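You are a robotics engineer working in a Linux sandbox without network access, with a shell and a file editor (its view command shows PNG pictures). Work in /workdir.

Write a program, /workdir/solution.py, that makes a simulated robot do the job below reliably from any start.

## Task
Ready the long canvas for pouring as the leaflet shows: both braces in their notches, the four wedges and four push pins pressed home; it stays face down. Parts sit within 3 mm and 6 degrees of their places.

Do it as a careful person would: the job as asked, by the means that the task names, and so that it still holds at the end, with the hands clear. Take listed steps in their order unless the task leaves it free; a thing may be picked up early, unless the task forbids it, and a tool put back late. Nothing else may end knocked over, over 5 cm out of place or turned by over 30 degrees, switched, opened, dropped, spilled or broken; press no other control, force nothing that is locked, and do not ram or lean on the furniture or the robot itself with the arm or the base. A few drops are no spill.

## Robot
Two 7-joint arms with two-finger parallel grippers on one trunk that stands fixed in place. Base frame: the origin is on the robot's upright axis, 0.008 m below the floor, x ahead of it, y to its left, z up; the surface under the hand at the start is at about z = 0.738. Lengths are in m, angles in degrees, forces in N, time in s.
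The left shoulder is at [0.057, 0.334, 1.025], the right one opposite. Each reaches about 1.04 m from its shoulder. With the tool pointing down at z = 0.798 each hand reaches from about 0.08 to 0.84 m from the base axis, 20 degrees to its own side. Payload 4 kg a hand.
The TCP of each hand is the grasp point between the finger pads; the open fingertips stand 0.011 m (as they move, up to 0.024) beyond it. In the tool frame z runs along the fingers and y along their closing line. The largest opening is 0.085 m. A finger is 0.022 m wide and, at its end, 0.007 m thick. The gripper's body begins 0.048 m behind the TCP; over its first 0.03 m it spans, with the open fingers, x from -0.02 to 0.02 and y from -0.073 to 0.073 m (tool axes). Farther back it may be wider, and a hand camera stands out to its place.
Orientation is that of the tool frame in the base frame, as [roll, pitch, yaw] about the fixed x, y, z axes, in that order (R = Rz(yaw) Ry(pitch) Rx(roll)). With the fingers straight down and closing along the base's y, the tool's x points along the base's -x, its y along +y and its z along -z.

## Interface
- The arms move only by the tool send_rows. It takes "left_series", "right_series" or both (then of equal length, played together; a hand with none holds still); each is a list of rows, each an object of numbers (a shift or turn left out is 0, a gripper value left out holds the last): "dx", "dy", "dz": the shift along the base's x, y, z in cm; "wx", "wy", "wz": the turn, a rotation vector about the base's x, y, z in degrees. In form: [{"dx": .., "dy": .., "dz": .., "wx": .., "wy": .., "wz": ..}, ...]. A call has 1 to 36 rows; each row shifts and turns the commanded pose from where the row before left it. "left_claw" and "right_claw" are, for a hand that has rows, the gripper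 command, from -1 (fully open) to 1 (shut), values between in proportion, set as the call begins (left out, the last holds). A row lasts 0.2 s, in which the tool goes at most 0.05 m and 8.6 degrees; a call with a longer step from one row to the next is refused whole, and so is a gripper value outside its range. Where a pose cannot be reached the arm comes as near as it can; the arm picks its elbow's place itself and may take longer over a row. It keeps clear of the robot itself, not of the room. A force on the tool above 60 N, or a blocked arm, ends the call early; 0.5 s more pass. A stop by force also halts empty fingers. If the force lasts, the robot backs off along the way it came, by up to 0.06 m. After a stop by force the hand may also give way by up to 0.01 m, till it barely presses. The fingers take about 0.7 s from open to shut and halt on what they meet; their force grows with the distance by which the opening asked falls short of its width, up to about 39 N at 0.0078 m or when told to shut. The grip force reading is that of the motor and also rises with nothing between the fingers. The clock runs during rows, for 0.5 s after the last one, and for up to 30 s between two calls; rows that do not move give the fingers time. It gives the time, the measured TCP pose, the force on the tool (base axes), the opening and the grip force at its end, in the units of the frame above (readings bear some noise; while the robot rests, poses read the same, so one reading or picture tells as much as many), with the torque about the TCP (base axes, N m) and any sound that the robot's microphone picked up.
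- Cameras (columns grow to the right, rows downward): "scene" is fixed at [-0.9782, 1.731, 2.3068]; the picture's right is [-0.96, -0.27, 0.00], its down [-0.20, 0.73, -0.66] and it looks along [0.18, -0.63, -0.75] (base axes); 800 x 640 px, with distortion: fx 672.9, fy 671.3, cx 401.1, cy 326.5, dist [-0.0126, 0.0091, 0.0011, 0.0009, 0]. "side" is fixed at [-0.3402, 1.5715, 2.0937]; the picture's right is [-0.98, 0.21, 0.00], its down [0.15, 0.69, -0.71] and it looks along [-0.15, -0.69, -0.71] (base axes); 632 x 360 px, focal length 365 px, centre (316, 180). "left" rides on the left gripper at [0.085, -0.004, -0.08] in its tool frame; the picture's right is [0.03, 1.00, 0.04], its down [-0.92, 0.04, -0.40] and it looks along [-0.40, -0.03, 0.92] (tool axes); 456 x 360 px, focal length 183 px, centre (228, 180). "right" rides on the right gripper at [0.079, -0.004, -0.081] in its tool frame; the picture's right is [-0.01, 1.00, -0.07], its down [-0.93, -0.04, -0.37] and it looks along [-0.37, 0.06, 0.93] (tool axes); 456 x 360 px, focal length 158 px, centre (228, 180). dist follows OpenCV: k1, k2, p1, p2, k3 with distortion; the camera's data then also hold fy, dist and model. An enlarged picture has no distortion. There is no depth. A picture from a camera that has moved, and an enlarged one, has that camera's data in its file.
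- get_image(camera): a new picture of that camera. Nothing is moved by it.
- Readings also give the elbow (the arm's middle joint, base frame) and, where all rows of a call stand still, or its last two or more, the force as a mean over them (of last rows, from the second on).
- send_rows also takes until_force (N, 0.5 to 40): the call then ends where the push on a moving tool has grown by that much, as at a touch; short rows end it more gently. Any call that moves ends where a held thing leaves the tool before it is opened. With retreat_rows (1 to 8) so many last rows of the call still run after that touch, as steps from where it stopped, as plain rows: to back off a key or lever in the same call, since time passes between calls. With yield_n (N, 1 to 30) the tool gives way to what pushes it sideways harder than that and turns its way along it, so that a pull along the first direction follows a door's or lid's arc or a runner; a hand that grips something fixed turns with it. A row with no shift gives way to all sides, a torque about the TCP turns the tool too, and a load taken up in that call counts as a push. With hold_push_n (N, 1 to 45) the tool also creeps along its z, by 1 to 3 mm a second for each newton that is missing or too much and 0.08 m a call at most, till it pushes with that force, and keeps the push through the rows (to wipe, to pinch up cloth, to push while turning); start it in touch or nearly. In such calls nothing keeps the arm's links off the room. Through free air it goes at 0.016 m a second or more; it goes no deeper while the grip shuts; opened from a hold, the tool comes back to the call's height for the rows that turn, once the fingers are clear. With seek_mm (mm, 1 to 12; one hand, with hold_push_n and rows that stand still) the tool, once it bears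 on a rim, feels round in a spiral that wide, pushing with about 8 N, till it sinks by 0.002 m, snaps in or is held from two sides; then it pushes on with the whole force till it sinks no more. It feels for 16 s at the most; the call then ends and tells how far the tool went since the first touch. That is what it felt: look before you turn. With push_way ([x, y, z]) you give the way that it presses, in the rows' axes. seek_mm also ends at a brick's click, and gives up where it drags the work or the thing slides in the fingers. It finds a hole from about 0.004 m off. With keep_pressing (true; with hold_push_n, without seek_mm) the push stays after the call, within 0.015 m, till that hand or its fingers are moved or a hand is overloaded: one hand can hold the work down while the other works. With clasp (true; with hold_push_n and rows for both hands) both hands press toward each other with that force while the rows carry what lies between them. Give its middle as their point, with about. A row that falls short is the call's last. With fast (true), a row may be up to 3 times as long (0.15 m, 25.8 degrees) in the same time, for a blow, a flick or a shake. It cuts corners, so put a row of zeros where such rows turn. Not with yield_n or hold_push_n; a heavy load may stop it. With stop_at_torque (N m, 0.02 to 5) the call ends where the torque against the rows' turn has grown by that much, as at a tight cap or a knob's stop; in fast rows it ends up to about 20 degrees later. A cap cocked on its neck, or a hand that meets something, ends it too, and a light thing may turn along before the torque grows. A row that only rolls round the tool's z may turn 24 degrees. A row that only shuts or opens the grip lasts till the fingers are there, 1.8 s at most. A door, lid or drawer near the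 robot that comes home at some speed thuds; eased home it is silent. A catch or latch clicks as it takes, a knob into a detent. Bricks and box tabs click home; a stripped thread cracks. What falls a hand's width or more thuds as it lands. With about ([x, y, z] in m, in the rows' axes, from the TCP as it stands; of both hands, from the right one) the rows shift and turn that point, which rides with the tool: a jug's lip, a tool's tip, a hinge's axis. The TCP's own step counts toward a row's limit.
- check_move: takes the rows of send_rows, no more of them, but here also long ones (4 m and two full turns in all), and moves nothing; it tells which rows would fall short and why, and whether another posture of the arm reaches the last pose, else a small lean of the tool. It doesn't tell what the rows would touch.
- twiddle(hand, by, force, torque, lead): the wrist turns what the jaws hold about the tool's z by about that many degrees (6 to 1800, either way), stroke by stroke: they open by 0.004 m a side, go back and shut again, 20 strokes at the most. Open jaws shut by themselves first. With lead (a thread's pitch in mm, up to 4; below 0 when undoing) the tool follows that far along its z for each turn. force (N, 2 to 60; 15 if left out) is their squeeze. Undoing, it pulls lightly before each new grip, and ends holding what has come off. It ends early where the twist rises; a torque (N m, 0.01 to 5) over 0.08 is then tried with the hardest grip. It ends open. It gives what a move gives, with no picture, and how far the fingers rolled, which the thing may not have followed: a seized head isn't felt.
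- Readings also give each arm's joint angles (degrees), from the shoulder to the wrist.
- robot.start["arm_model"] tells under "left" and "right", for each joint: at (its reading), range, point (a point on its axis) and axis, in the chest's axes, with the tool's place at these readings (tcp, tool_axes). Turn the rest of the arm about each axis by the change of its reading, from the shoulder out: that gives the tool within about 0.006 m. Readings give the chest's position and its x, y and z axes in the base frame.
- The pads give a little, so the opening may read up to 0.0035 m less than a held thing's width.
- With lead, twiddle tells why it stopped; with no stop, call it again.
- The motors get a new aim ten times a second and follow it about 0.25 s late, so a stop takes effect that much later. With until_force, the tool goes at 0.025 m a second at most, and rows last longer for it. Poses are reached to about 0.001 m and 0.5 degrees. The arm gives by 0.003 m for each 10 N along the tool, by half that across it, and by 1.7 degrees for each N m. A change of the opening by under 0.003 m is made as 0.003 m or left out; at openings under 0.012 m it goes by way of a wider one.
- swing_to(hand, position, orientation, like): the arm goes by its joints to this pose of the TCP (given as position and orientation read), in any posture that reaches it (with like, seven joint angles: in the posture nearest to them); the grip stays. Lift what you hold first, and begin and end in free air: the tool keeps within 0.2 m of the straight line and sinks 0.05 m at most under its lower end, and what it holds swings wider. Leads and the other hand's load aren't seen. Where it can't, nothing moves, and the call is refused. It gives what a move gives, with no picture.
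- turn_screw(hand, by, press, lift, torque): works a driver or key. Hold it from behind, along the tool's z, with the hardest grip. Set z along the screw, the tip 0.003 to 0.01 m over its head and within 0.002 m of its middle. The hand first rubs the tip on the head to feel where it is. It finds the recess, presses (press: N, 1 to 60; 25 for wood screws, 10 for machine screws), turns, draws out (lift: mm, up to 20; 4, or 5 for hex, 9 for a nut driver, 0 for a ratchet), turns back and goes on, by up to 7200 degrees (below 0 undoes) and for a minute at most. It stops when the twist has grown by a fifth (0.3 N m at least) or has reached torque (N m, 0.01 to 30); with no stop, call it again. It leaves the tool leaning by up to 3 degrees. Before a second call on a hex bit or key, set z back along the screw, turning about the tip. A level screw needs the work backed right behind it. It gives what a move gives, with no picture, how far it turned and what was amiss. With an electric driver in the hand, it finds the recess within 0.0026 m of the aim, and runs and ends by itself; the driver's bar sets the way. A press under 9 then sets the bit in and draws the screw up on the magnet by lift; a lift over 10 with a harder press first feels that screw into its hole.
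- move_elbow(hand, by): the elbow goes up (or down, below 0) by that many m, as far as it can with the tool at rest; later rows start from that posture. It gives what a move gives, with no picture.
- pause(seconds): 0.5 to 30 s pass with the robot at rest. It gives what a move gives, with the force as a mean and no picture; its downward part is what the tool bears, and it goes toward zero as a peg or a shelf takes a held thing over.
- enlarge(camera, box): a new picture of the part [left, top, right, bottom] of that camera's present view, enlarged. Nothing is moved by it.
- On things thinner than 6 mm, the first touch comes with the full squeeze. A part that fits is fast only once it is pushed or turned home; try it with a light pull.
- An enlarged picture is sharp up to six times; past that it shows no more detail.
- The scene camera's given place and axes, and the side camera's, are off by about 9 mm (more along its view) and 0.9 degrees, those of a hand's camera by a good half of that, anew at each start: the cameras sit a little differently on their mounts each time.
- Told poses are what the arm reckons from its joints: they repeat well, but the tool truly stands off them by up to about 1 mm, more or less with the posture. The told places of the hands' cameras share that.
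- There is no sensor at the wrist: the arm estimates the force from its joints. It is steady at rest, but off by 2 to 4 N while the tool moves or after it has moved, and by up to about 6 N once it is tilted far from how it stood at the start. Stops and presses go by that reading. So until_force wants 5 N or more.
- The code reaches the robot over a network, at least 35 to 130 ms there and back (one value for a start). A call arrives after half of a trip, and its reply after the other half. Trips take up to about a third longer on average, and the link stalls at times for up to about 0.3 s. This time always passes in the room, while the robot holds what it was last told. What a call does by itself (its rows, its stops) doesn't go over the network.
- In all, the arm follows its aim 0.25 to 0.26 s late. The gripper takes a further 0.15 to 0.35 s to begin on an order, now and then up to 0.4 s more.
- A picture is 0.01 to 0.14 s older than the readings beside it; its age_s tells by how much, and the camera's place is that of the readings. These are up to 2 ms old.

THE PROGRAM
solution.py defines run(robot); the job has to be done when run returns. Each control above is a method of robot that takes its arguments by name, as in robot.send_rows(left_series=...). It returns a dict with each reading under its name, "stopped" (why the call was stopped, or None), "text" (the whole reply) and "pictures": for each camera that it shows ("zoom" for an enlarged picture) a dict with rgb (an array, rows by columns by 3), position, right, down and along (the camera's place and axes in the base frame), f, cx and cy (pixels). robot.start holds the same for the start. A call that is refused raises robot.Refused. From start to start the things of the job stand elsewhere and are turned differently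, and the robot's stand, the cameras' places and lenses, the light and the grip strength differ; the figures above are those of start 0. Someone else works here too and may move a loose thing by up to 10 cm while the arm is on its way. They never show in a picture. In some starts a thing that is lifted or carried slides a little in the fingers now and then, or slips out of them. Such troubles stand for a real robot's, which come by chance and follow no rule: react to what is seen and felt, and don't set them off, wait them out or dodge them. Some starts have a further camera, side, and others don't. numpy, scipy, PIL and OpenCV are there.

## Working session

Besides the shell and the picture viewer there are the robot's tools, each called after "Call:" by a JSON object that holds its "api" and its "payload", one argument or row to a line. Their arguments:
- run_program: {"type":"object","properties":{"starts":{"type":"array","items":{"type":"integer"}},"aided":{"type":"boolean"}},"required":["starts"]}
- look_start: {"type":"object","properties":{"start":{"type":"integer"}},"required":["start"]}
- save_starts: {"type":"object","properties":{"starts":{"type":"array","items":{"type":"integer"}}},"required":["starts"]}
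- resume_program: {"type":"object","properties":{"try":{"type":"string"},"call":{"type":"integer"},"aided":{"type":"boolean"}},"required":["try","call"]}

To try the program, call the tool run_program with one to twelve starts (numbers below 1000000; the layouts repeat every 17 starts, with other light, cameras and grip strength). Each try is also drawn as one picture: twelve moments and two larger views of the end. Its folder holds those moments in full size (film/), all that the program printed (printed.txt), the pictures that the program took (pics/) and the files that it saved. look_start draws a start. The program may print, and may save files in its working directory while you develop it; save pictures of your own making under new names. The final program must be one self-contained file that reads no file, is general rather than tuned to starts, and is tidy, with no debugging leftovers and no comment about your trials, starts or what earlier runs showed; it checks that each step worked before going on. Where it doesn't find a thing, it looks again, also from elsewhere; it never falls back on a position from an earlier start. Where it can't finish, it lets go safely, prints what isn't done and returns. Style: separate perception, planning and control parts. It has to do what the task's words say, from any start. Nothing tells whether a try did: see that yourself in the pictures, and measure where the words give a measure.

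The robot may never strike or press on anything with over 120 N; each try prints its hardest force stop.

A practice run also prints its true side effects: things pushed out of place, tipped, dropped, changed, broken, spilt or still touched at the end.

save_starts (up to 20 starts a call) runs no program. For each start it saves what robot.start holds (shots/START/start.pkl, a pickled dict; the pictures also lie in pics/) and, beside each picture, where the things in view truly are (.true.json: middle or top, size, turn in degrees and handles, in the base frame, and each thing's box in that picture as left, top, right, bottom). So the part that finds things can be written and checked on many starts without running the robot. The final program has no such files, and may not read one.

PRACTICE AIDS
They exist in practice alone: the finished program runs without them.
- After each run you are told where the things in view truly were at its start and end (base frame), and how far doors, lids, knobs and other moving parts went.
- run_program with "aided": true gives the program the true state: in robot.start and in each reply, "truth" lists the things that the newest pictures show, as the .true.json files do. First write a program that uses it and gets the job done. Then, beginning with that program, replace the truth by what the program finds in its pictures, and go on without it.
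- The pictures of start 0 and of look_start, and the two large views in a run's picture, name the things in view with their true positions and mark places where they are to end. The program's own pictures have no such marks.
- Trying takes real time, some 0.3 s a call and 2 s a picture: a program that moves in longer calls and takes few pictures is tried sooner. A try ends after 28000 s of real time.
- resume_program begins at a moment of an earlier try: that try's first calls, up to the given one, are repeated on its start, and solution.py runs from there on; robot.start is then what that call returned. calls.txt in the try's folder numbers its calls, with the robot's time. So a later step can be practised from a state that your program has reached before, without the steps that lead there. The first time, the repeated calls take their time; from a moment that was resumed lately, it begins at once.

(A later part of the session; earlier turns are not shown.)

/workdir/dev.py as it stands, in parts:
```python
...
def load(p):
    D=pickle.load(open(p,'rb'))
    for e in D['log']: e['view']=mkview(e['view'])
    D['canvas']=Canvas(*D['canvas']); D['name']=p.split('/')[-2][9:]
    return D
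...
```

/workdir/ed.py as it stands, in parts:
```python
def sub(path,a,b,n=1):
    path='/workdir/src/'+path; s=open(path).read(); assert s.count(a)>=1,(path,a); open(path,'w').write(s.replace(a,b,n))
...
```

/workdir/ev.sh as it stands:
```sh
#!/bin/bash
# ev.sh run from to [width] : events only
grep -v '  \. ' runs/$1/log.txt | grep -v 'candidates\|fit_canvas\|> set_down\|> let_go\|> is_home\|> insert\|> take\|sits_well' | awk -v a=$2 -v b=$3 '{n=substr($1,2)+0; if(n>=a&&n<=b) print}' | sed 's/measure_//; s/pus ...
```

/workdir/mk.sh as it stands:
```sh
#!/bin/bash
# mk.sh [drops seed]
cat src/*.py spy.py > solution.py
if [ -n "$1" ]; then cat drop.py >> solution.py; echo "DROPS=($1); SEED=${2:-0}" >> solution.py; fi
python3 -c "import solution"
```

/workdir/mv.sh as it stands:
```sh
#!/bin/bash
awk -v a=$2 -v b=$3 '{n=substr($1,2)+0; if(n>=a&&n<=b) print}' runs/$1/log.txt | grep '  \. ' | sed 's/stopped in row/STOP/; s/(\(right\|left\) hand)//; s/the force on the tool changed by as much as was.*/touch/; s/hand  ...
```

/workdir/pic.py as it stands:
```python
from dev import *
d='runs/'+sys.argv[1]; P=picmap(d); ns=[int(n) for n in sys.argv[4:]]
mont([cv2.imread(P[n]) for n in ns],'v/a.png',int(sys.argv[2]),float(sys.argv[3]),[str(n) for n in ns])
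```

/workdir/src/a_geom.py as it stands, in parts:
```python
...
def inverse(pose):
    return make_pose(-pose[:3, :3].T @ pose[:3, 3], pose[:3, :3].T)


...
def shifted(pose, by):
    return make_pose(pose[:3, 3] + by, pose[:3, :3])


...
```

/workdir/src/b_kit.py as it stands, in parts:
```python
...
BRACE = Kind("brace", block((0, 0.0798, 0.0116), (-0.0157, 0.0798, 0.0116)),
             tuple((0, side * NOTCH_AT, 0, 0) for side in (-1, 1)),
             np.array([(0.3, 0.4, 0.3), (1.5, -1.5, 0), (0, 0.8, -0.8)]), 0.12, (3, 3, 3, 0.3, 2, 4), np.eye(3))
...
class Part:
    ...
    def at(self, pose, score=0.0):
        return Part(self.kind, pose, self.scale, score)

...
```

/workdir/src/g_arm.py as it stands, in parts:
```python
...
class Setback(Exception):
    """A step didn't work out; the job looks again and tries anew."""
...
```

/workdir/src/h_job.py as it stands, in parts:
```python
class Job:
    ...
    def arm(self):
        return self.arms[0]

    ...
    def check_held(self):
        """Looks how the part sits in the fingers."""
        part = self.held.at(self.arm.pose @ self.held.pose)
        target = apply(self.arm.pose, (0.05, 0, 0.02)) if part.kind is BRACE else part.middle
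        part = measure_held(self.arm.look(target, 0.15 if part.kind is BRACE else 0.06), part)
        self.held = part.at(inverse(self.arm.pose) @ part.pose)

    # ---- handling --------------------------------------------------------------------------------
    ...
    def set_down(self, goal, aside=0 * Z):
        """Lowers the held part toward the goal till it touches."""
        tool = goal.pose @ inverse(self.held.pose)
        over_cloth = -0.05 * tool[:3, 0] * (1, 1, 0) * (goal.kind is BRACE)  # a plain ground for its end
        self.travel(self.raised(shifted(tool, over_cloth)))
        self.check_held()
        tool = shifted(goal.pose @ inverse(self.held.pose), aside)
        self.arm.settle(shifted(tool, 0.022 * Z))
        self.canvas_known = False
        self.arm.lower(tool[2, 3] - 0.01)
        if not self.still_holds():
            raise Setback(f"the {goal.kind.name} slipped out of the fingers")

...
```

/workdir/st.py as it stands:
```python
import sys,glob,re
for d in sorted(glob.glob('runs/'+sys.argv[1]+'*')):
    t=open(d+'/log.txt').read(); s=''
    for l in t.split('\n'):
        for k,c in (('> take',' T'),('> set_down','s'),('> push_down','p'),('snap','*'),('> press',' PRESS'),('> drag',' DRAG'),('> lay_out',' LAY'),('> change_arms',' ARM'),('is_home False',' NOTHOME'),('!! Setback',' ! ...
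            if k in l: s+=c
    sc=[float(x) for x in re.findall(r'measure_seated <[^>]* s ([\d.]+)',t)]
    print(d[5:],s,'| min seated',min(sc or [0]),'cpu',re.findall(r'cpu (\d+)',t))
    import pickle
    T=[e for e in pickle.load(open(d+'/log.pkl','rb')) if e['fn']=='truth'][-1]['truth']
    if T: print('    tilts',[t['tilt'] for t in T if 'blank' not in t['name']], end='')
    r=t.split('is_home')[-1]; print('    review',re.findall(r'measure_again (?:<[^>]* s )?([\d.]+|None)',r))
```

Call:
{"api": "run_program", "payload": {
  "starts": [306,307,312,316,318,320,321]
}}

```text
start 306: the program ran to its end; ended at 703 s after 454 calls; force stops 0; side effects: none; picture: runs/019_start306/film.png
truly, at the start (base frame, m): canvas brace middle [0.346, -0.165, 0.761], turned -177.0 degrees; canvas brace middle [0.608, -0.64, 0.745], turned -74.0 degrees; canvas wedge middle [0.376, 0.137, 0.773], turned 98.0 degrees; giant push pin middle [0.474, -0.557, 0.775], turned -82.0 degrees; canvas wedge middle [0.429, 0.144, 0.773], turned 98.0 degrees; giant push pin middle [0.527, -0.549, 0.775], turned -82.0 degrees; canvas wedge middle [0.483, 0.152, 0.773], turned -84.0 degrees; giant push pin middle [0.581, -0.541, 0.775], turned -82.0 degrees; canvas wedge middle [0.537, 0.16, 0.773], turned 100.0 degrees; giant push pin middle [0.635, -0.534, 0.775], turned 151.0 degrees; long blank canvas middle [0.513, -0.197, 0.768], turned -82.0 degrees; canvas work board middle [0.493, -0.2, 0.753], turned -82.0 degrees; canvas leaflet middle [0.784, -0.14, 0.865], turned -78.0 degrees
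truly, at the end (base frame, m): canvas brace middle [0.504, -0.13, 0.775], turned 98.0 degrees; canvas brace middle [0.522, -0.263, 0.775], turned -82.0 degrees; canvas wedge middle [0.44, -0.275, 0.783], turned 98.0 degrees; giant push pin middle [0.461, -0.383, 0.789], turned -48.0 degrees; canvas wedge middle [0.421, -0.142, 0.783], turned 98.0 degrees; giant push pin middle [0.615, -0.362, 0.789], turned -52.0 degrees; canvas wedge middle [0.605, -0.251, 0.783], turned -82.0 degrees; giant push pin middle [0.566, -0.01, 0.789], turned -18.0 degrees; canvas wedge middle [0.586, -0.119, 0.783], turned 98.0 degrees; giant push pin middle [0.411, -0.032, 0.789], turned -154.0 degrees; long blank canvas middle [0.513, -0.197, 0.768], turned -82.0 degrees; canvas work board middle [0.493, -0.2, 0.753], turned -82.0 degrees; canvas leaflet middle [0.784, -0.14, 0.865], turned -78.0 degrees
132 Setback: the brace isn't in its place
454 The canvas is ready for pouring.

start 307: the program ran to its end; ended at 671 s after 440 calls; force stops 0; side effects: none; picture: runs/019_start307/film.png
truly, at the start (base frame, m): canvas brace middle [0.517, 0.109, 0.745], turned 53.0 degrees; canvas brace middle [0.43, -0.604, 0.742], turned 110.0 degrees; canvas wedge middle [0.488, 0.199, 0.758], turned 78.0 degrees; canvas wedge middle [0.541, 0.188, 0.758], turned 76.0 degrees; canvas wedge middle [0.595, 0.177, 0.758], turned 78.0 degrees; canvas wedge middle [0.648, 0.165, 0.758], turned 78.0 degrees; long blank canvas middle [0.502, -0.165, 0.752], turned -102.0 degrees; canvas work board middle [0.482, -0.161, 0.738], turned -102.0 degrees; canvas leaflet middle [0.765, -0.212, 0.859], turned -101.0 degrees
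truly, at the end (base frame, m): canvas brace middle [0.489, -0.23, 0.759], turned 78.0 degrees; canvas brace middle [0.516, -0.098, 0.759], turned 78.0 degrees; canvas wedge middle [0.406, -0.213, 0.767], turned 78.0 degrees; giant push pin middle [0.389, -0.324, 0.774], turned -102.0 degrees; canvas wedge middle [0.571, -0.247, 0.767], turned 78.0 degrees; giant push pin middle [0.462, 0.027, 0.773], turned -42.0 degrees; canvas wedge middle [0.434, -0.081, 0.767], turned 78.0 degrees; giant push pin middle [0.543, -0.355, 0.774], turned -102.0 degrees; canvas wedge middle [0.598, -0.115, 0.767], turned 78.0 degrees; long blank canvas middle [0.502, -0.164, 0.752], turned -102.0 degrees; canvas work board middle [0.482, -0.161, 0.738], turned -102.0 degrees; canvas leaflet middle [0.765, -0.212, 0.859], turned -101.0 degrees
138 Setback: the fingers didn't close on the brace
440 The canvas is ready for pouring.

start 312: the program ran to its end; ended at 670 s after 416 calls; force stops 0; side effects: none; picture: runs/019_start312/film.png
truly, at the start (base frame, m): canvas brace middle [0.613, 0.038, 0.763], turned 76.0 degrees; canvas brace middle [0.661, -0.535, 0.759], turned 35.0 degrees; canvas wedge middle [0.48, 0.143, 0.775], turned 83.0 degrees; giant push pin middle [0.395, -0.562, 0.777], turned 170.0 degrees; canvas wedge middle [0.534, 0.136, 0.775], turned 83.0 degrees; giant push pin middle [0.449, -0.568, 0.777], turned -57.0 degrees; canvas wedge middle [0.589, 0.13, 0.775], turned 83.0 degrees; giant push pin middle [0.504, -0.575, 0.777], turned 75.0 degrees; canvas wedge middle [0.643, 0.123, 0.775], turned 85.0 degrees; giant push pin middle [0.559, -0.582, 0.777], turned -132.0 degrees; long blank canvas middle [0.527, -0.22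, 0.77], turned -97.0 degrees; canvas work board middle [0.507, -0.218, 0.755], turned -97.0 degrees; canvas leaflet middle [0.8, -0.24, 0.869], turned -97.0 degrees
truly, at the end (base frame, m): canvas brace middle [0.519, -0.287, 0.777], turned 83.0 degrees; canvas brace middle [0.535, -0.153, 0.777], turned 83.0 degrees; canvas wedge middle [0.451, -0.143, 0.785], turned 83.0 degrees; giant push pin middle [0.427, -0.389, 0.791], turned -160.0 degrees; canvas wedge middle [0.435, -0.278, 0.785], turned 83.0 degrees; giant push pin middle [0.584, -0.408, 0.791], turned -23.0 degrees; canvas wedge middle [0.603, -0.298, 0.785], turned 83.0 degrees; giant push pin middle [0.47, -0.032, 0.791], turned 134.0 degrees; canvas wedge middle [0.619, -0.163, 0.785], turned 83.0 degrees; giant push pin middle [0.627, -0.051, 0.791], turned -72.0 degrees; long blank canvas middle [0.527, -0.22, 0.77], turned -97.0 degrees; canvas work board middle [0.507, -0.218, 0.755], turned -97.0 degrees; canvas leaflet middle [0.8, -0.24, 0.869], turned -97.0 degrees
416 The canvas is ready for pouring.

start 316: the program ran to its end; ended at 654 s after 419 calls; force stops 0; side effects: none; picture: runs/019_start316/film.png
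truly, at the start (base frame, m): canvas brace middle [0.446, 0.196, 0.748], turned -116.0 degrees; canvas brace middle [0.571, -0.644, 0.752], turned -164.0 degrees; canvas wedge middle [0.466, 0.104, 0.764], turned 104.0 degrees; giant push pin middle [0.633, -0.571, 0.766], turned 27.0 degrees; canvas wedge middle [0.518, 0.116, 0.764], turned 104.0 degrees; giant push pin middle [0.685, -0.558, 0.766], turned -76.0 degrees; canvas wedge middle [0.571, 0.129, 0.764], turned 104.0 degrees; giant push pin middle [0.737, -0.545, 0.766], turned 175.0 degrees; canvas wedge middle [0.623, 0.142, 0.764], turned 104.0 degrees; giant push pin middle [0.789, -0.532, 0.766], turned -85.0 degrees; long blank canvas middle [0.635, -0.213, 0.759], turned -76.0 degrees; canvas work board middle [0.616, -0.217, 0.745], turned -76.0 degrees
truly, at the end (base frame, m): canvas brace middle [0.62, -0.147, 0.766], turned -76.0 degrees; canvas brace middle [0.651, -0.276, 0.766], turned -76.0 degrees; canvas wedge middle [0.571, -0.296, 0.774], turned -76.0 degrees; giant push pin middle [0.518, -0.059, 0.78], turned 75.0 degrees; canvas wedge middle [0.539, -0.167, 0.774], turned 104.0 degrees; giant push pin middle [0.603, -0.401, 0.781], turned -76.0 degrees; canvas wedge middle [0.7, -0.127, 0.774], turned 104.0 degrees; giant push pin middle [0.668, -0.022, 0.78], turned -155.0 degrees; canvas wedge middle [0.731, -0.257, 0.774], turned -76.0 degrees; giant push pin middle [0.753, -0.364, 0.78], turned -86.0 degrees; long blank canvas middle [0.635, -0.212, 0.759], turned -76.0 degrees; canvas work board middle [0.616, -0.217, 0.745], turned -76.0 degrees; canvas leaflet middle [0.905, -0.141, 0.862], turned -74.0 degrees
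419 The canvas is ready for pouring.

start 318: the program ran to its end; ended at 696 s after 447 calls; force stops 0; side effects: none; picture: runs/019_start318/film.png
truly, at the start (base frame, m): canvas brace middle [0.504, 0.0, 0.756], turned -105.0 degrees; canvas brace middle [0.39, -0.677, 0.741], turned -99.0 degrees; canvas wedge middle [0.421, 0.089, 0.768], turned 83.0 degrees; giant push pin middle [0.341, -0.581, 0.769], turned -97.0 degrees; canvas wedge middle [0.473, 0.083, 0.768], turned 83.0 degrees; giant push pin middle [0.392, -0.587, 0.769], turned 54.0 degrees; canvas wedge middle [0.524, 0.076, 0.768], turned 83.0 degrees; giant push pin middle [0.444, -0.593, 0.769], turned -97.0 degrees; canvas wedge middle [0.576, 0.07, 0.768], turned 85.0 degrees; giant push pin middle [0.496, -0.599, 0.769], turned -97.0 degrees; long blank canvas middle [0.465, -0.256, 0.763], turned -97.0 degrees; canvas work board middle [0.447, -0.254, 0.748], turned -97.0 degrees; canvas leaflet middle [0.735, -0.269, 0.862], turned -100.0 degrees
truly, at the end (base frame, m): canvas brace middle [0.458, -0.32, 0.769], turned -97.0 degrees; canvas brace middle [0.473, -0.192, 0.769], turned -97.0 degrees; canvas wedge middle [0.378, -0.31, 0.777], turned 83.0 degrees; giant push pin middle [0.37, -0.416, 0.783], turned -67.0 degrees; canvas wedge middle [0.553, -0.201, 0.777], turned 83.0 degrees; giant push pin middle [0.519, -0.434, 0.783], turned 84.0 degrees; canvas wedge middle [0.537, -0.329, 0.777], turned 83.0 degrees; giant push pin middle [0.56, -0.095, 0.783], turned -36.0 degrees; canvas wedge middle [0.394, -0.182, 0.777], turned 83.0 degrees; giant push pin middle [0.411, -0.077, 0.783], turned -36.0 degrees; long blank canvas middle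 [0.465, -0.256, 0.763], turned -97.0 degrees; canvas work board middle [0.447, -0.254, 0.748], turned -97.0 degrees; canvas leaflet middle [0.735, -0.269, 0.862], turned -100.0 degrees
447 The canvas is ready for pouring.

start 320: the program ran to its end; ended at 691 s after 449 calls; force stops 0; side effects: none; picture: runs/019_start320/film.png
truly, at the start (base frame, m): canvas brace middle [0.341, -0.154, 0.754], turned -170.0 degrees; canvas brace middle [0.438, -0.602, 0.754], turned -101.0 degrees; canvas wedge middle [0.456, 0.057, 0.766], turned 82.0 degrees; giant push pin middle [0.35, -0.629, 0.768], turned -99.0 degrees; canvas wedge middle [0.509, 0.049, 0.766], turned 81.0 degrees; giant push pin middle [0.403, -0.637, 0.768], turned -40.0 degrees; canvas wedge middle [0.562, 0.041, 0.766], turned 81.0 degrees; giant push pin middle [0.456, -0.645, 0.768], turned 95.0 degrees; canvas wedge middle [0.615, 0.033, 0.766], turned 81.0 degrees; giant push pin middle [0.51, -0.653, 0.768], turned -33.0 degrees; long blank canvas middle [0.49, -0.299, 0.761], turned -99.0 degrees; canvas work board middle [0.471, -0.296, 0.747], turned -99.0 degrees; canvas leaflet middle [0.775, -0.322, 0.858], turned -105.0 degrees
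truly, at the end (base frame, m): canvas brace middle [0.479, -0.365, 0.768], turned 81.0 degrees; canvas brace middle [0.499, -0.234, 0.768], turned -99.0 degrees; canvas wedge middle [0.398, -0.353, 0.776], turned 81.0 degrees; giant push pin middle [0.386, -0.462, 0.782], turned -68.0 degrees; canvas wedge middle [0.58, -0.246, 0.776], turned 82.0 degrees; giant push pin middle [0.439, -0.114, 0.782], turned 20.0 degrees; canvas wedge middle [0.561, -0.378, 0.776], turned -99.0 degrees; giant push pin middle [0.539, -0.485, 0.782], turned 125.0 degrees; canvas wedge middle [0.417, -0.222, 0.776], turned 81.0 degrees; giant push pin middle [0.592, -0.137, 0.782], turned 28.0 degrees; long blank canvas middle [0.489, -0.3, 0.761], turned -99.0 degrees; canvas work board middle [0.471, -0.296, 0.747], turned -99.0 degrees; canvas leaflet middle [0.775, -0.322, 0.858], turned -105.0 degrees
219 Setback: the right arm stopped in row 5 (right hand): the held thing left the tool; the co
449 The canvas is ready for pouring.

start 321: the program ran to its end; ended at 780 s after 490 calls; force stops 0; side effects: none; picture: runs/019_start321/film.png
truly, at the start (base frame, m): canvas brace middle [0.52, 0.242, 0.759], turned -69.0 degrees; canvas brace middle [0.433, -0.067, 0.759], turned 175.0 degrees; canvas wedge middle [0.421, 0.267, 0.771], turned 104.0 degrees; giant push pin middle [0.593, -0.409, 0.773], turned -76.0 degrees; canvas wedge middle [0.473, 0.28, 0.771], turned 104.0 degrees; giant push pin middle [0.645, -0.395, 0.773], turned -41.0 degrees; canvas wedge middle [0.526, 0.293, 0.771], turned 104.0 degrees; giant push pin middle [0.698, -0.382, 0.773], turned -76.0 degrees; canvas wedge middle [0.578, 0.307, 0.771], turned -74.0 degrees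; long blank canvas middle [0.593, -0.049, 0.766], turned -76.0 degrees; canvas work board middle [0.574, -0.054, 0.751], turned -76.0 degrees
truly, at the end (base frame, m): canvas brace middle [0.61, -0.114, 0.773], turned -76.0 degrees; canvas brace middle [0.577, 0.015, 0.773], turned 104.0 degrees; canvas wedge middle [0.657, 0.036, 0.781], turned 104.0 degrees; giant push pin middle [0.713, -0.201, 0.787], turned -45.0 degrees; canvas wedge middle [0.69, -0.093, 0.781], turned 104.0 degrees; giant push pin middle [0.562, -0.24, 0.787], turned -12.0 degrees; canvas wedge middle [0.53, -0.134, 0.781], turned 104.0 degrees; giant push pin middle [0.474, 0.103, 0.787], turned -15.0 degrees; canvas wedge middle [0.497, -0.005, 0.781], turned -75.0 degrees; giant push pin middle [0.625, 0.141, 0.788], turned -12.0 degrees; long blank canvas middle [0.594, -0.049, 0.766], turned -76.0 degrees; canvas work board middle [0.574, -0.054, 0.751], turned -76.0 degrees; canvas leaflet middle [0.849, 0.03, 0.872], turned -76.0 degrees
490 The canvas is ready for pouring.
```

```bash
cd /workdir && python3 st.py 019; grep -n "Setback" runs/019_start306/log.txt runs/019_start307/log.txt; ./ev.sh 019_start306 95 140 | cut -c1-220 | head -70
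```

```text
019_start306  Tsp NOTHOME ! Tsp Tsp Tsp* Tsp* Ts*p Tsp* Tsp* Tsp* Tsp* Tsp* | min seated 0.71 cpu ['38']
    review ['0.89', '0.90', '0.82', '0.84', '0.83', '0.86', '0.86', '0.83', '0.83', '0.83']
019_start307  Tsp T ! Tsp Ts*p Tsp* Tsp* Tsp* PRESSp Tsp* Tsp* Tsp* Tsp* | min seated 0.75 cpu ['38']
    review ['0.89', '0.88', '0.86', '0.83', '0.87', '0.85', '0.83', '0.00', '0.83', '0.83']
019_start312  Tsp Tsp Tsp* Tsp* Tsp* Ts*p Tsp* Tsp* Tsp* Tsp* | min seated 0.63 cpu ['34']
    review ['0.90', '0.89', '0.86', '0.86', '0.85', '0.85', '0.87', '0.88', '0.87', '0.88']
019_start316  Tsp Tsp Tsp* Tsp* Tsp* Tsp* Tsp* Tsp* Tsp* Tsp* | min seated 0.7 cpu ['38']
    review ['0.90', '0.89', '0.85', '0.86', '0.84', '0.86', '0.87', '0.87', '0.87', '0.83']
019_start318  Tsp DRAG Tsp Tsp* Ts*p Tsp* Tsp* Tsp* Tsp* Tsp* Tsp* | min seated 0.75 cpu ['41']
    review ['0.90', '0.90', '0.86', '0.84', '0.86', '0.86', '0.90', '0.87', '0.83', '0.83']
019_start320  Tsp DRAG Tsp Tsp* T ! Tsp* Tsp* Tss*p Tsp* Tsp* Tsp* Tsp* | min seated 0.74 cpu ['42']
    review ['0.89', '0.89', '0.83', '0.83', '0.86', '0.86', '0.84', '0.87', '0.88', '0.85']
019_start321  Tsp Tsp Tsp* ARM Tsp* Tsp* Tsp* PRESSp ARM Tsp* Tsp* Tsp* Tsp* | min seated 0.73 cpu ['42']
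    review ['0.88', '0.88', '0.84', '0.84', '0.85', '0.86', '0.83', '0.82', '0.83', '0.82']
runs/019_start306/log.txt:107:[132] !! Setback: the brace isn't in its place
runs/019_start307/log.txt:115:[138] !! Setback: the fingers didn't close on the brace
[96] loose <brace [ 0.3459 -0.1642 0.7612] yaw 93.0 tilt 1.3 s 0.90>
[100] loose <brace [ 0.6079 -0.6385 0.7457] yaw 15.8 tilt 0.6 s 0.89>
[100] plan (0 0.0667 0 0) <right cost 0.5 grip [0.0041 0. 0.0128] lean 10 w 0.0235/0.0415>)
[102] again <brace [ 0.3456 -0.1642 0.7616] yaw 93.0 tilt 1.6 s 0.90>
[108] held <brace [ 0.4548 -0.1375 0.8306] yaw 8.0 tilt 0.0 s 0.27>
[113] > push_down
[132] seated None
[132] < is_home False
[132] !! Setback: the brace isn't in its place
[138] loose <brace [ 0.4336 -0.1404 0.786 ] yaw 8.1 tilt 16.2 s 0.90>
[138] plan (0 0.0667 0 0) <right cost 0.9 grip [-0.0191 0. 0.0128] lean 10 w 0.0235/0.0415>)
[140] again <brace [ 0.4337 -0.1405 0.7863] yaw 8.1 tilt 15.8 s 0.88>
```

```bash
cd /workdir && ./mv.sh 019_start306 100 118 | cut -c1-200; ls runs/019_start306/pics | sed -n 40,70p | tr '\n' ' '; python3 pic.py 019_start306 3 1 102 108 138
```

```text
[101] . 167.0 r [0.3474 -0.1587 0.8476] [-178.9 9.6 93.3] F [1.3 -0.2 -0.2] w 0.0416 q [ 55 26 24 119 -4 43 63] 
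[103] . 169.3 r [0.3467 -0.16 0.8038] [-178.7 9.2 93.3] F [0.9 -0.4 1.5] w 0.0416 q [ 52 32 21 122 -6 34 65] 
[104] . 172.1 r [0.3468 -0.16 0.7811] [-178.7 9.2 93.3] F [0.4 -0.8 1.1] w 0.0416 q [ 51 35 19 122 -7 30 65] 
[105] . 174.5 r [0.3468 -0.1601 0.7813] [-178.7 9.2 93.2] F [0.3 -0.9 1.6] w 0.0241 q [ 51 35 19 122 -7 30 65] 
[106] . 177.3 r [0.3468 -0.1601 0.8518] [-178.8 9.1 93.3] F [0.1 -0.8 -1.5] w 0.0241 q [ 54 25 23 119 -4 43 63] 
[107] . 180.9 r [0.4591 -0.1369 0.8503] [-180.0 10.0 8.0] F [0.4 0.0 0.1] w 0.0241 q [ 48 42 40 94 -29 66 10] 
[109] . 183.8 r [0.5084 -0.1297 0.8164] [-180.0 10.0 8.1] F [-0.4 -0.6 0.2] w 0.0241 q [ 43 50 37 85 -31 67 10] 
[110] . 185.0 r [0.5085 -0.1295 0.8175] [-180.0 10.0 8.1] F [-0.4 -0.5 0.0] w 0.0241 q [ 43 49 37 85 -31 67 10] 
[111] . 186.2 r [0.5084 -0.1295 0.8174] [-180.0 10.0 8.1] F [-0.4 -0.3 0.0] w 0.0241 q [ 43 49 37 85 -31 67 10] 
[112] . 187.3 r [0.508 -0.1298 0.8172] [-180.0 10.0 8.1] F [-0.5 -0.3 -0.4] w 0.0241 q [ 43 49 37 85 -31 67 10] 
[113] . 191.1 r [0.5082 -0.1303 0.7865] [-180.0 10.6 8.1] F [0.0 -1.1 3.8] w 0.0238 q [ 42 53 37 85 -33 65 11] 
[114] . 191.9 r [0.5078 -0.1305 0.7854] [-179.9 10.6 8.1] F [-0.1 -1.1 5.8] w 0.0238 q [ 42 53 37 85 -33 64 12] 
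[115] . 192.7 r [0.5078 -0.1305 0.7854] [-179.9 10.4 8.1] F [0.9 -0.8 8.1] w 0.0238 q [ 42 52 37 86 -33 64 12] 
[116] . 193.5 r [0.5078 -0.1305 0.7854] [-179.9 10.4 8.1] F [-0.5 -1.4 14.0] w 0.0238 q [ 42 52 36 86 -33 64 12] 
[117] . 194.5 r [0.5076 -0.1305 0.7854] [-179.9 10.4 8.1] F [0.6 -1.1 0.6] w 0.0238 q [ 42 52 36 86 -33 64 12] 
[118] . 196.8 r [0.5076 -0.1306 0.7854] [-179.9 10.4 8.1] F [0.2 -1.2 0.1] w 0.0416 q [ 42 52 36 86 -33 64 12] 
027_zoom.png 029_zoom.json 029_zoom.png 032_zoom.json 032_zoom.png 035_zoom.json 035_zoom.png 037_zoom.json 037_zoom.png 040_zoom.json 040_zoom.png 042_zoom.json 042_zoom.png 045_zoom.json 045_zoom.png 047_zoom.json 047_zoom.png 049_zoom.json 049_zoom.png 052_zoom.json 052_zoom.png 054_zoom.json 054_zoom.png 056_zoom.json 056_zoom.png 059_zoom.json 059_zoom.png 061_zoom.json 061_zoom.png 063_zoom.json 063_zoom.png 
```

View /workdir/v/a.png

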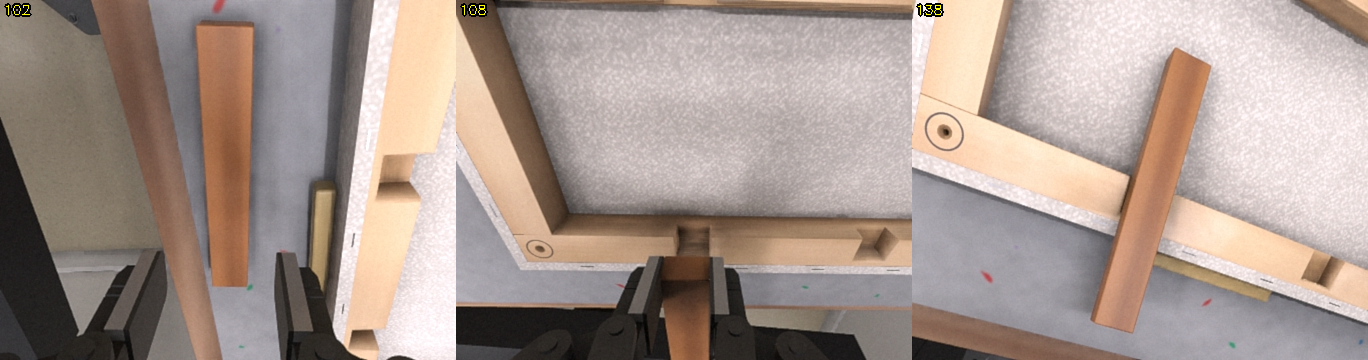

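```bash
cd /workdir && for k in brace wedge "push pin"; do echo $k; grep -h "measure_held <$k" runs/01[3-9]*/log.txt | sed -E 's/.* s ([0-9.]+).*/\1/' | sort -n | uniq -c | awk '{printf "%s:%s ",$2,$1}'; echo; done; ./ev.sh 019_start307 128 150 | cut -c1-200; ./mv.sh 019_start307 132 139 | cut -c1-200
```

```text
brace
0.27:1 0.64:1 0.68:1 0.70:2 0.72:4 0.73:1 0.75:12 0.76:6 0.77:14 0.78:19 0.79:9 0.80:2 0.81:4 0.82:8 0.83:3 0.84:2 0.85:1 0.86:3 0.87:4 
wedge
0.01:1 0.02:2 0.03:1 0.04:2 0.07:2 0.14:1 0.16:1 0.17:1 0.21:1 0.22:2 0.24:1 0.26:3 0.27:4 0.33:1 0.36:1 0.37:1 0.38:1 0.39:2 0.41:1 0.45:2 0.47:4 0.48:1 0.49:1 0.50:1 0.53:2 0.57:4 0.58:1 0.59:3 0.60:3 0.61:1 0.62:6 0.63:2 0.64:8 0.65:17 0.66:12 0.67:81 0.68:5 0.69:2 0.70:2 0.71:4 0.72:4 0.73:2 0.74:9 0.75:2 0.76:4 0.77:2 0.78:1 
push pin
0.57:1 0.60:3 0.61:2 0.62:1 0.63:3 0.64:2 0.65:3 0.66:2 0.67:10 0.68:3 0.69:7 0.70:4 0.71:9 0.72:13 0.73:19 0.74:10 0.75:27 0.76:15 0.77:10 0.78:8 0.79:10 0.80:6 0.82:2 0.83:3 0.84:2 0.86:1 
[132] seated <brace [ 0.4883 -0.2304 0.7596] yaw -12.1 tilt 1.0 s 0.89>
[132] < is_home True
[132] plan (0 0.0667 0 0) <right cost 0.7 grip [0. 0. 0.0111] lean 0 w 0.0237/0.0417>)
[134] again <brace [ 0.4303 -0.6041 0.7415] yaw 18.2 tilt 12.3 s 0.88>
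[138] !! Setback: the fingers didn't close on the brace
[145] loose <brace [ 0.4522 -0.6749 0.7301] yaw 177.9 tilt 0.4 s 0.90>
[145] plan (0 0.0667 0 0) <right cost 1.0 grip [0. 0. 0.0111] lean 0 w 0.0237/0.0417>)
[147] again <brace [ 0.4521 -0.6752 0.7305] yaw 177.9 tilt 1.2 s 0.87>
[133] . 213.3 r [0.4296 -0.6116 0.8334] [-170.2 -6.9 18.1] F [-2.0 -2.3 1.8] w 0.0425 q [-16 46 48 96 -46 67 100] 
[135] . 215.8 r [0.4299 -0.6109 0.7816] [-170.2 -7.8 18.0] F [-1.3 0.6 -0.1] w 0.0425 q [-19 50 43 98 -50 61 104] 
[136] . 218.5 r [0.4284 -0.6082 0.7595] [-170.1 -7.8 18.1] F [-0.5 -0.7 1.6] w 0.0425 q [-19 52 42 100 -53 59 106] 
[137] . 220.9 r [0.4289 -0.6087 0.7599] [-170.5 -7.8 18.1] F [-0.3 0.5 1.3] w 0.0 q [-19 52 42 100 -53 58 106] 
[138] . 223.2 r [0.4289 -0.6087 0.7599] [-170.5 -7.8 18.1] F [-0.4 0.4 1.2] w 0.0417 q [-19 52 42 100 -53 58 106] 
[139] . 226.2 r [0.4291 -0.6083 0.8337] [-170.5 -7.8 18.1] F [-1.2 -0.7 0.4] w 0.0417 q [-16 45 47 98 -46 66 100] 
```

```bash
cd /workdir && cat ed.py; ls v | head -80 | tr '\n' ' '; ls runs | tr '\n' ' ' | cut -c1-1500; ls shots | tr '\n' ' '
```

```text
def sub(path,a,b,n=1):
    path='/workdir/src/'+path; s=open(path).read(); assert s.count(a)>=1,(path,a); open(path,'w').write(s.replace(a,b,n))
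def between(path,a,b,new):
    path='/workdir/src/'+path; s=open(path).read(); i=s.index(a); j=s.index(b,i+1) if b else len(s); open(path,'w').write(s[:i]+new+s[j:])
a.png b.png 002_start6 003_start0 004_start0 006_start0 007_start0 008_start12 009_start1 009_start10 009_start12 009_start13 009_start14 009_start15 009_start17 009_start21 009_start4 009_start5 009_start6 009_start8 010_start0 010_start1 010_start12 011_start0 011_start1 011_start10 011_start12 011_start2 011_start3 011_start4 011_start5 011_start6 011_start7 011_start8 011_start9 012_start13 012_start16 013_start11 013_start13 013_start14 013_start15 013_start7 014_start104 014_start105 014_start106 014_start111 014_start113 014_start114 014_start115 014_start116 014_start117 014_start118 015_start11 015_start12 015_start14 015_start15 015_start16 015_start2 016_start14 016_start2 016_start3 016_start5 016_start8 016_start9 017_start2 018_start204 018_start205 018_start208 018_start210 018_start211 018_start214 018_start217 018_start220 019_start306 019_start307 019_start312 019_start316 019_start318 019_start320 019_start321 
0 1 10 1000 1001 11 12 13 14 15 16 17 18 2 21 27 3 30 34 35 38 4 44 47 5 50001 50002 6 7 8 9 
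```

```bash
cd /workdir && cat > lf.py <<'E'
import glob,json,cv2,numpy as np,pickle
tiles=[]
for d in sorted(glob.glob('shots/*'),key=lambda d:int(d[6:])):
    best=None
    for cam in ('right','left','scene'):
        for f in glob.glob(d+'/pics/*%s.true.json'%cam):
            T=json.load(open(f)); T=T if isinstance(T,list) else T.get('things',T)
            for t in T:
                if 'leaflet' in t['name']:
                    b=[v for k,v in t.items() if 'box' in k][0]
                    a=(b[2]-b[0])*(b[3]-b[1])
                    if best is None or a>best[0]: best=(a,f.replace('.true.json','.png'),b)
    if best:
        im=cv2.imread(best[1]); b=np.clip(np.int32(best[2]),0,None)
        t=cv2.resize(im[b[1]:b[3],b[0]:b[2]],(260,130),interpolation=cv2.INTER_CUBIC); cv2.putText(t,d[6:],(2,14),0,0.5,(0,0,255),1); tiles.append(t)
while len(tiles)%5: tiles.append(tiles[0]*0)
cv2.imwrite('v/a.png',np.vstack([np.hstack(tiles[i:i+5]) for i in range(0,len(tiles),5)]))
E
python3 lf.py
```

```text
(no output)
```

View /workdir/v/a.png

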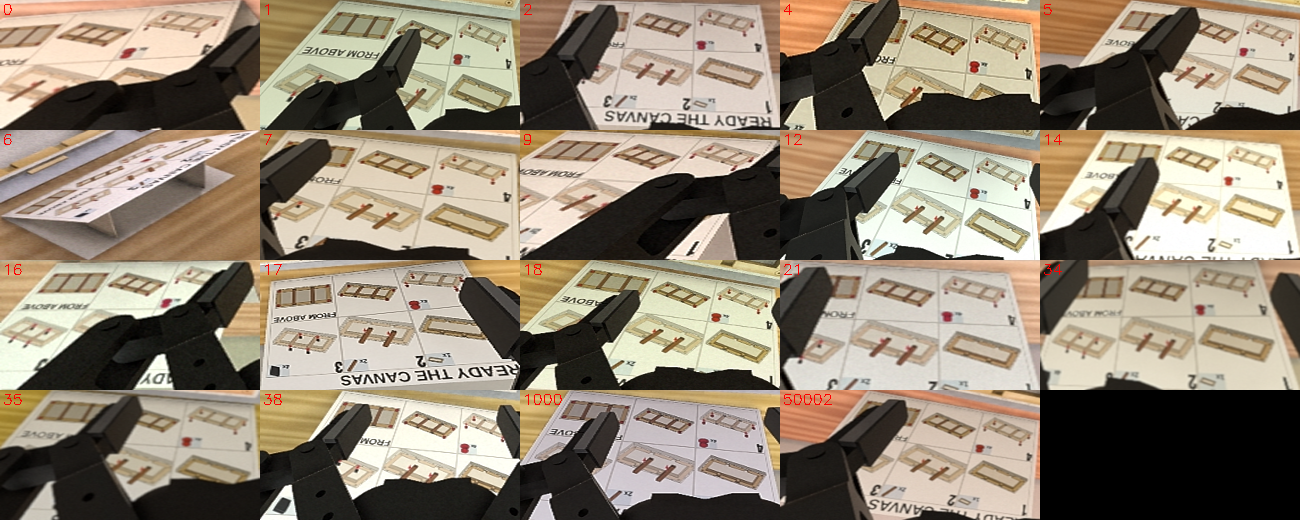

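```bash
cd /workdir && cp -r src src_019 && python3 - <<'E'
from ed import *
sub('h_job.py','''        self.held = part.at(inverse(self.arm.pose) @ part.pose)
''','''        self.held = part.at(inverse(self.arm.pose) @ part.pose, part.score)
''')
sub('h_job.py','''        self.check_held()
        tool = shifted(goal.pose''','''        self.check_held()
        if goal.kind is BRACE and self.held.score < 0.45 and goal is not self.taken_from:
            raise Setback("the brace doesn't sit in the fingers as planned")
        tool = shifted(goal.pose''')
E
./mk.sh; grep -n "def set_down" -A16 src/h_job.py
```

```text
219:    def set_down(self, goal, aside=0 * Z):
220-        """Lowers the held part toward the goal till it touches."""
221-        tool = goal.pose @ inverse(self.held.pose)
222-        over_cloth = -0.05 * tool[:3, 0] * (1, 1, 0) * (goal.kind is BRACE)  # a plain ground for its end
223-        self.travel(self.raised(shifted(tool, over_cloth)))
224-        self.check_held()
225-        if goal.kind is BRACE and self.held.score < 0.45 and goal is not self.taken_from:
226-            raise Setback("the brace doesn't sit in the fingers as planned")
227-        tool = shifted(goal.pose @ inverse(self.held.pose), aside)
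228-        self.arm.settle(shifted(tool, 0.022 * Z))
229-        self.canvas_known = False
230-        self.arm.lower(tool[2, 3] - 0.01)
231-        if not self.still_holds():
232-            raise Setback(f"the {goal.kind.name} slipped out of the fingers")
233-
234-    def let_go(self, opening):
235-        arm = self.arm
```

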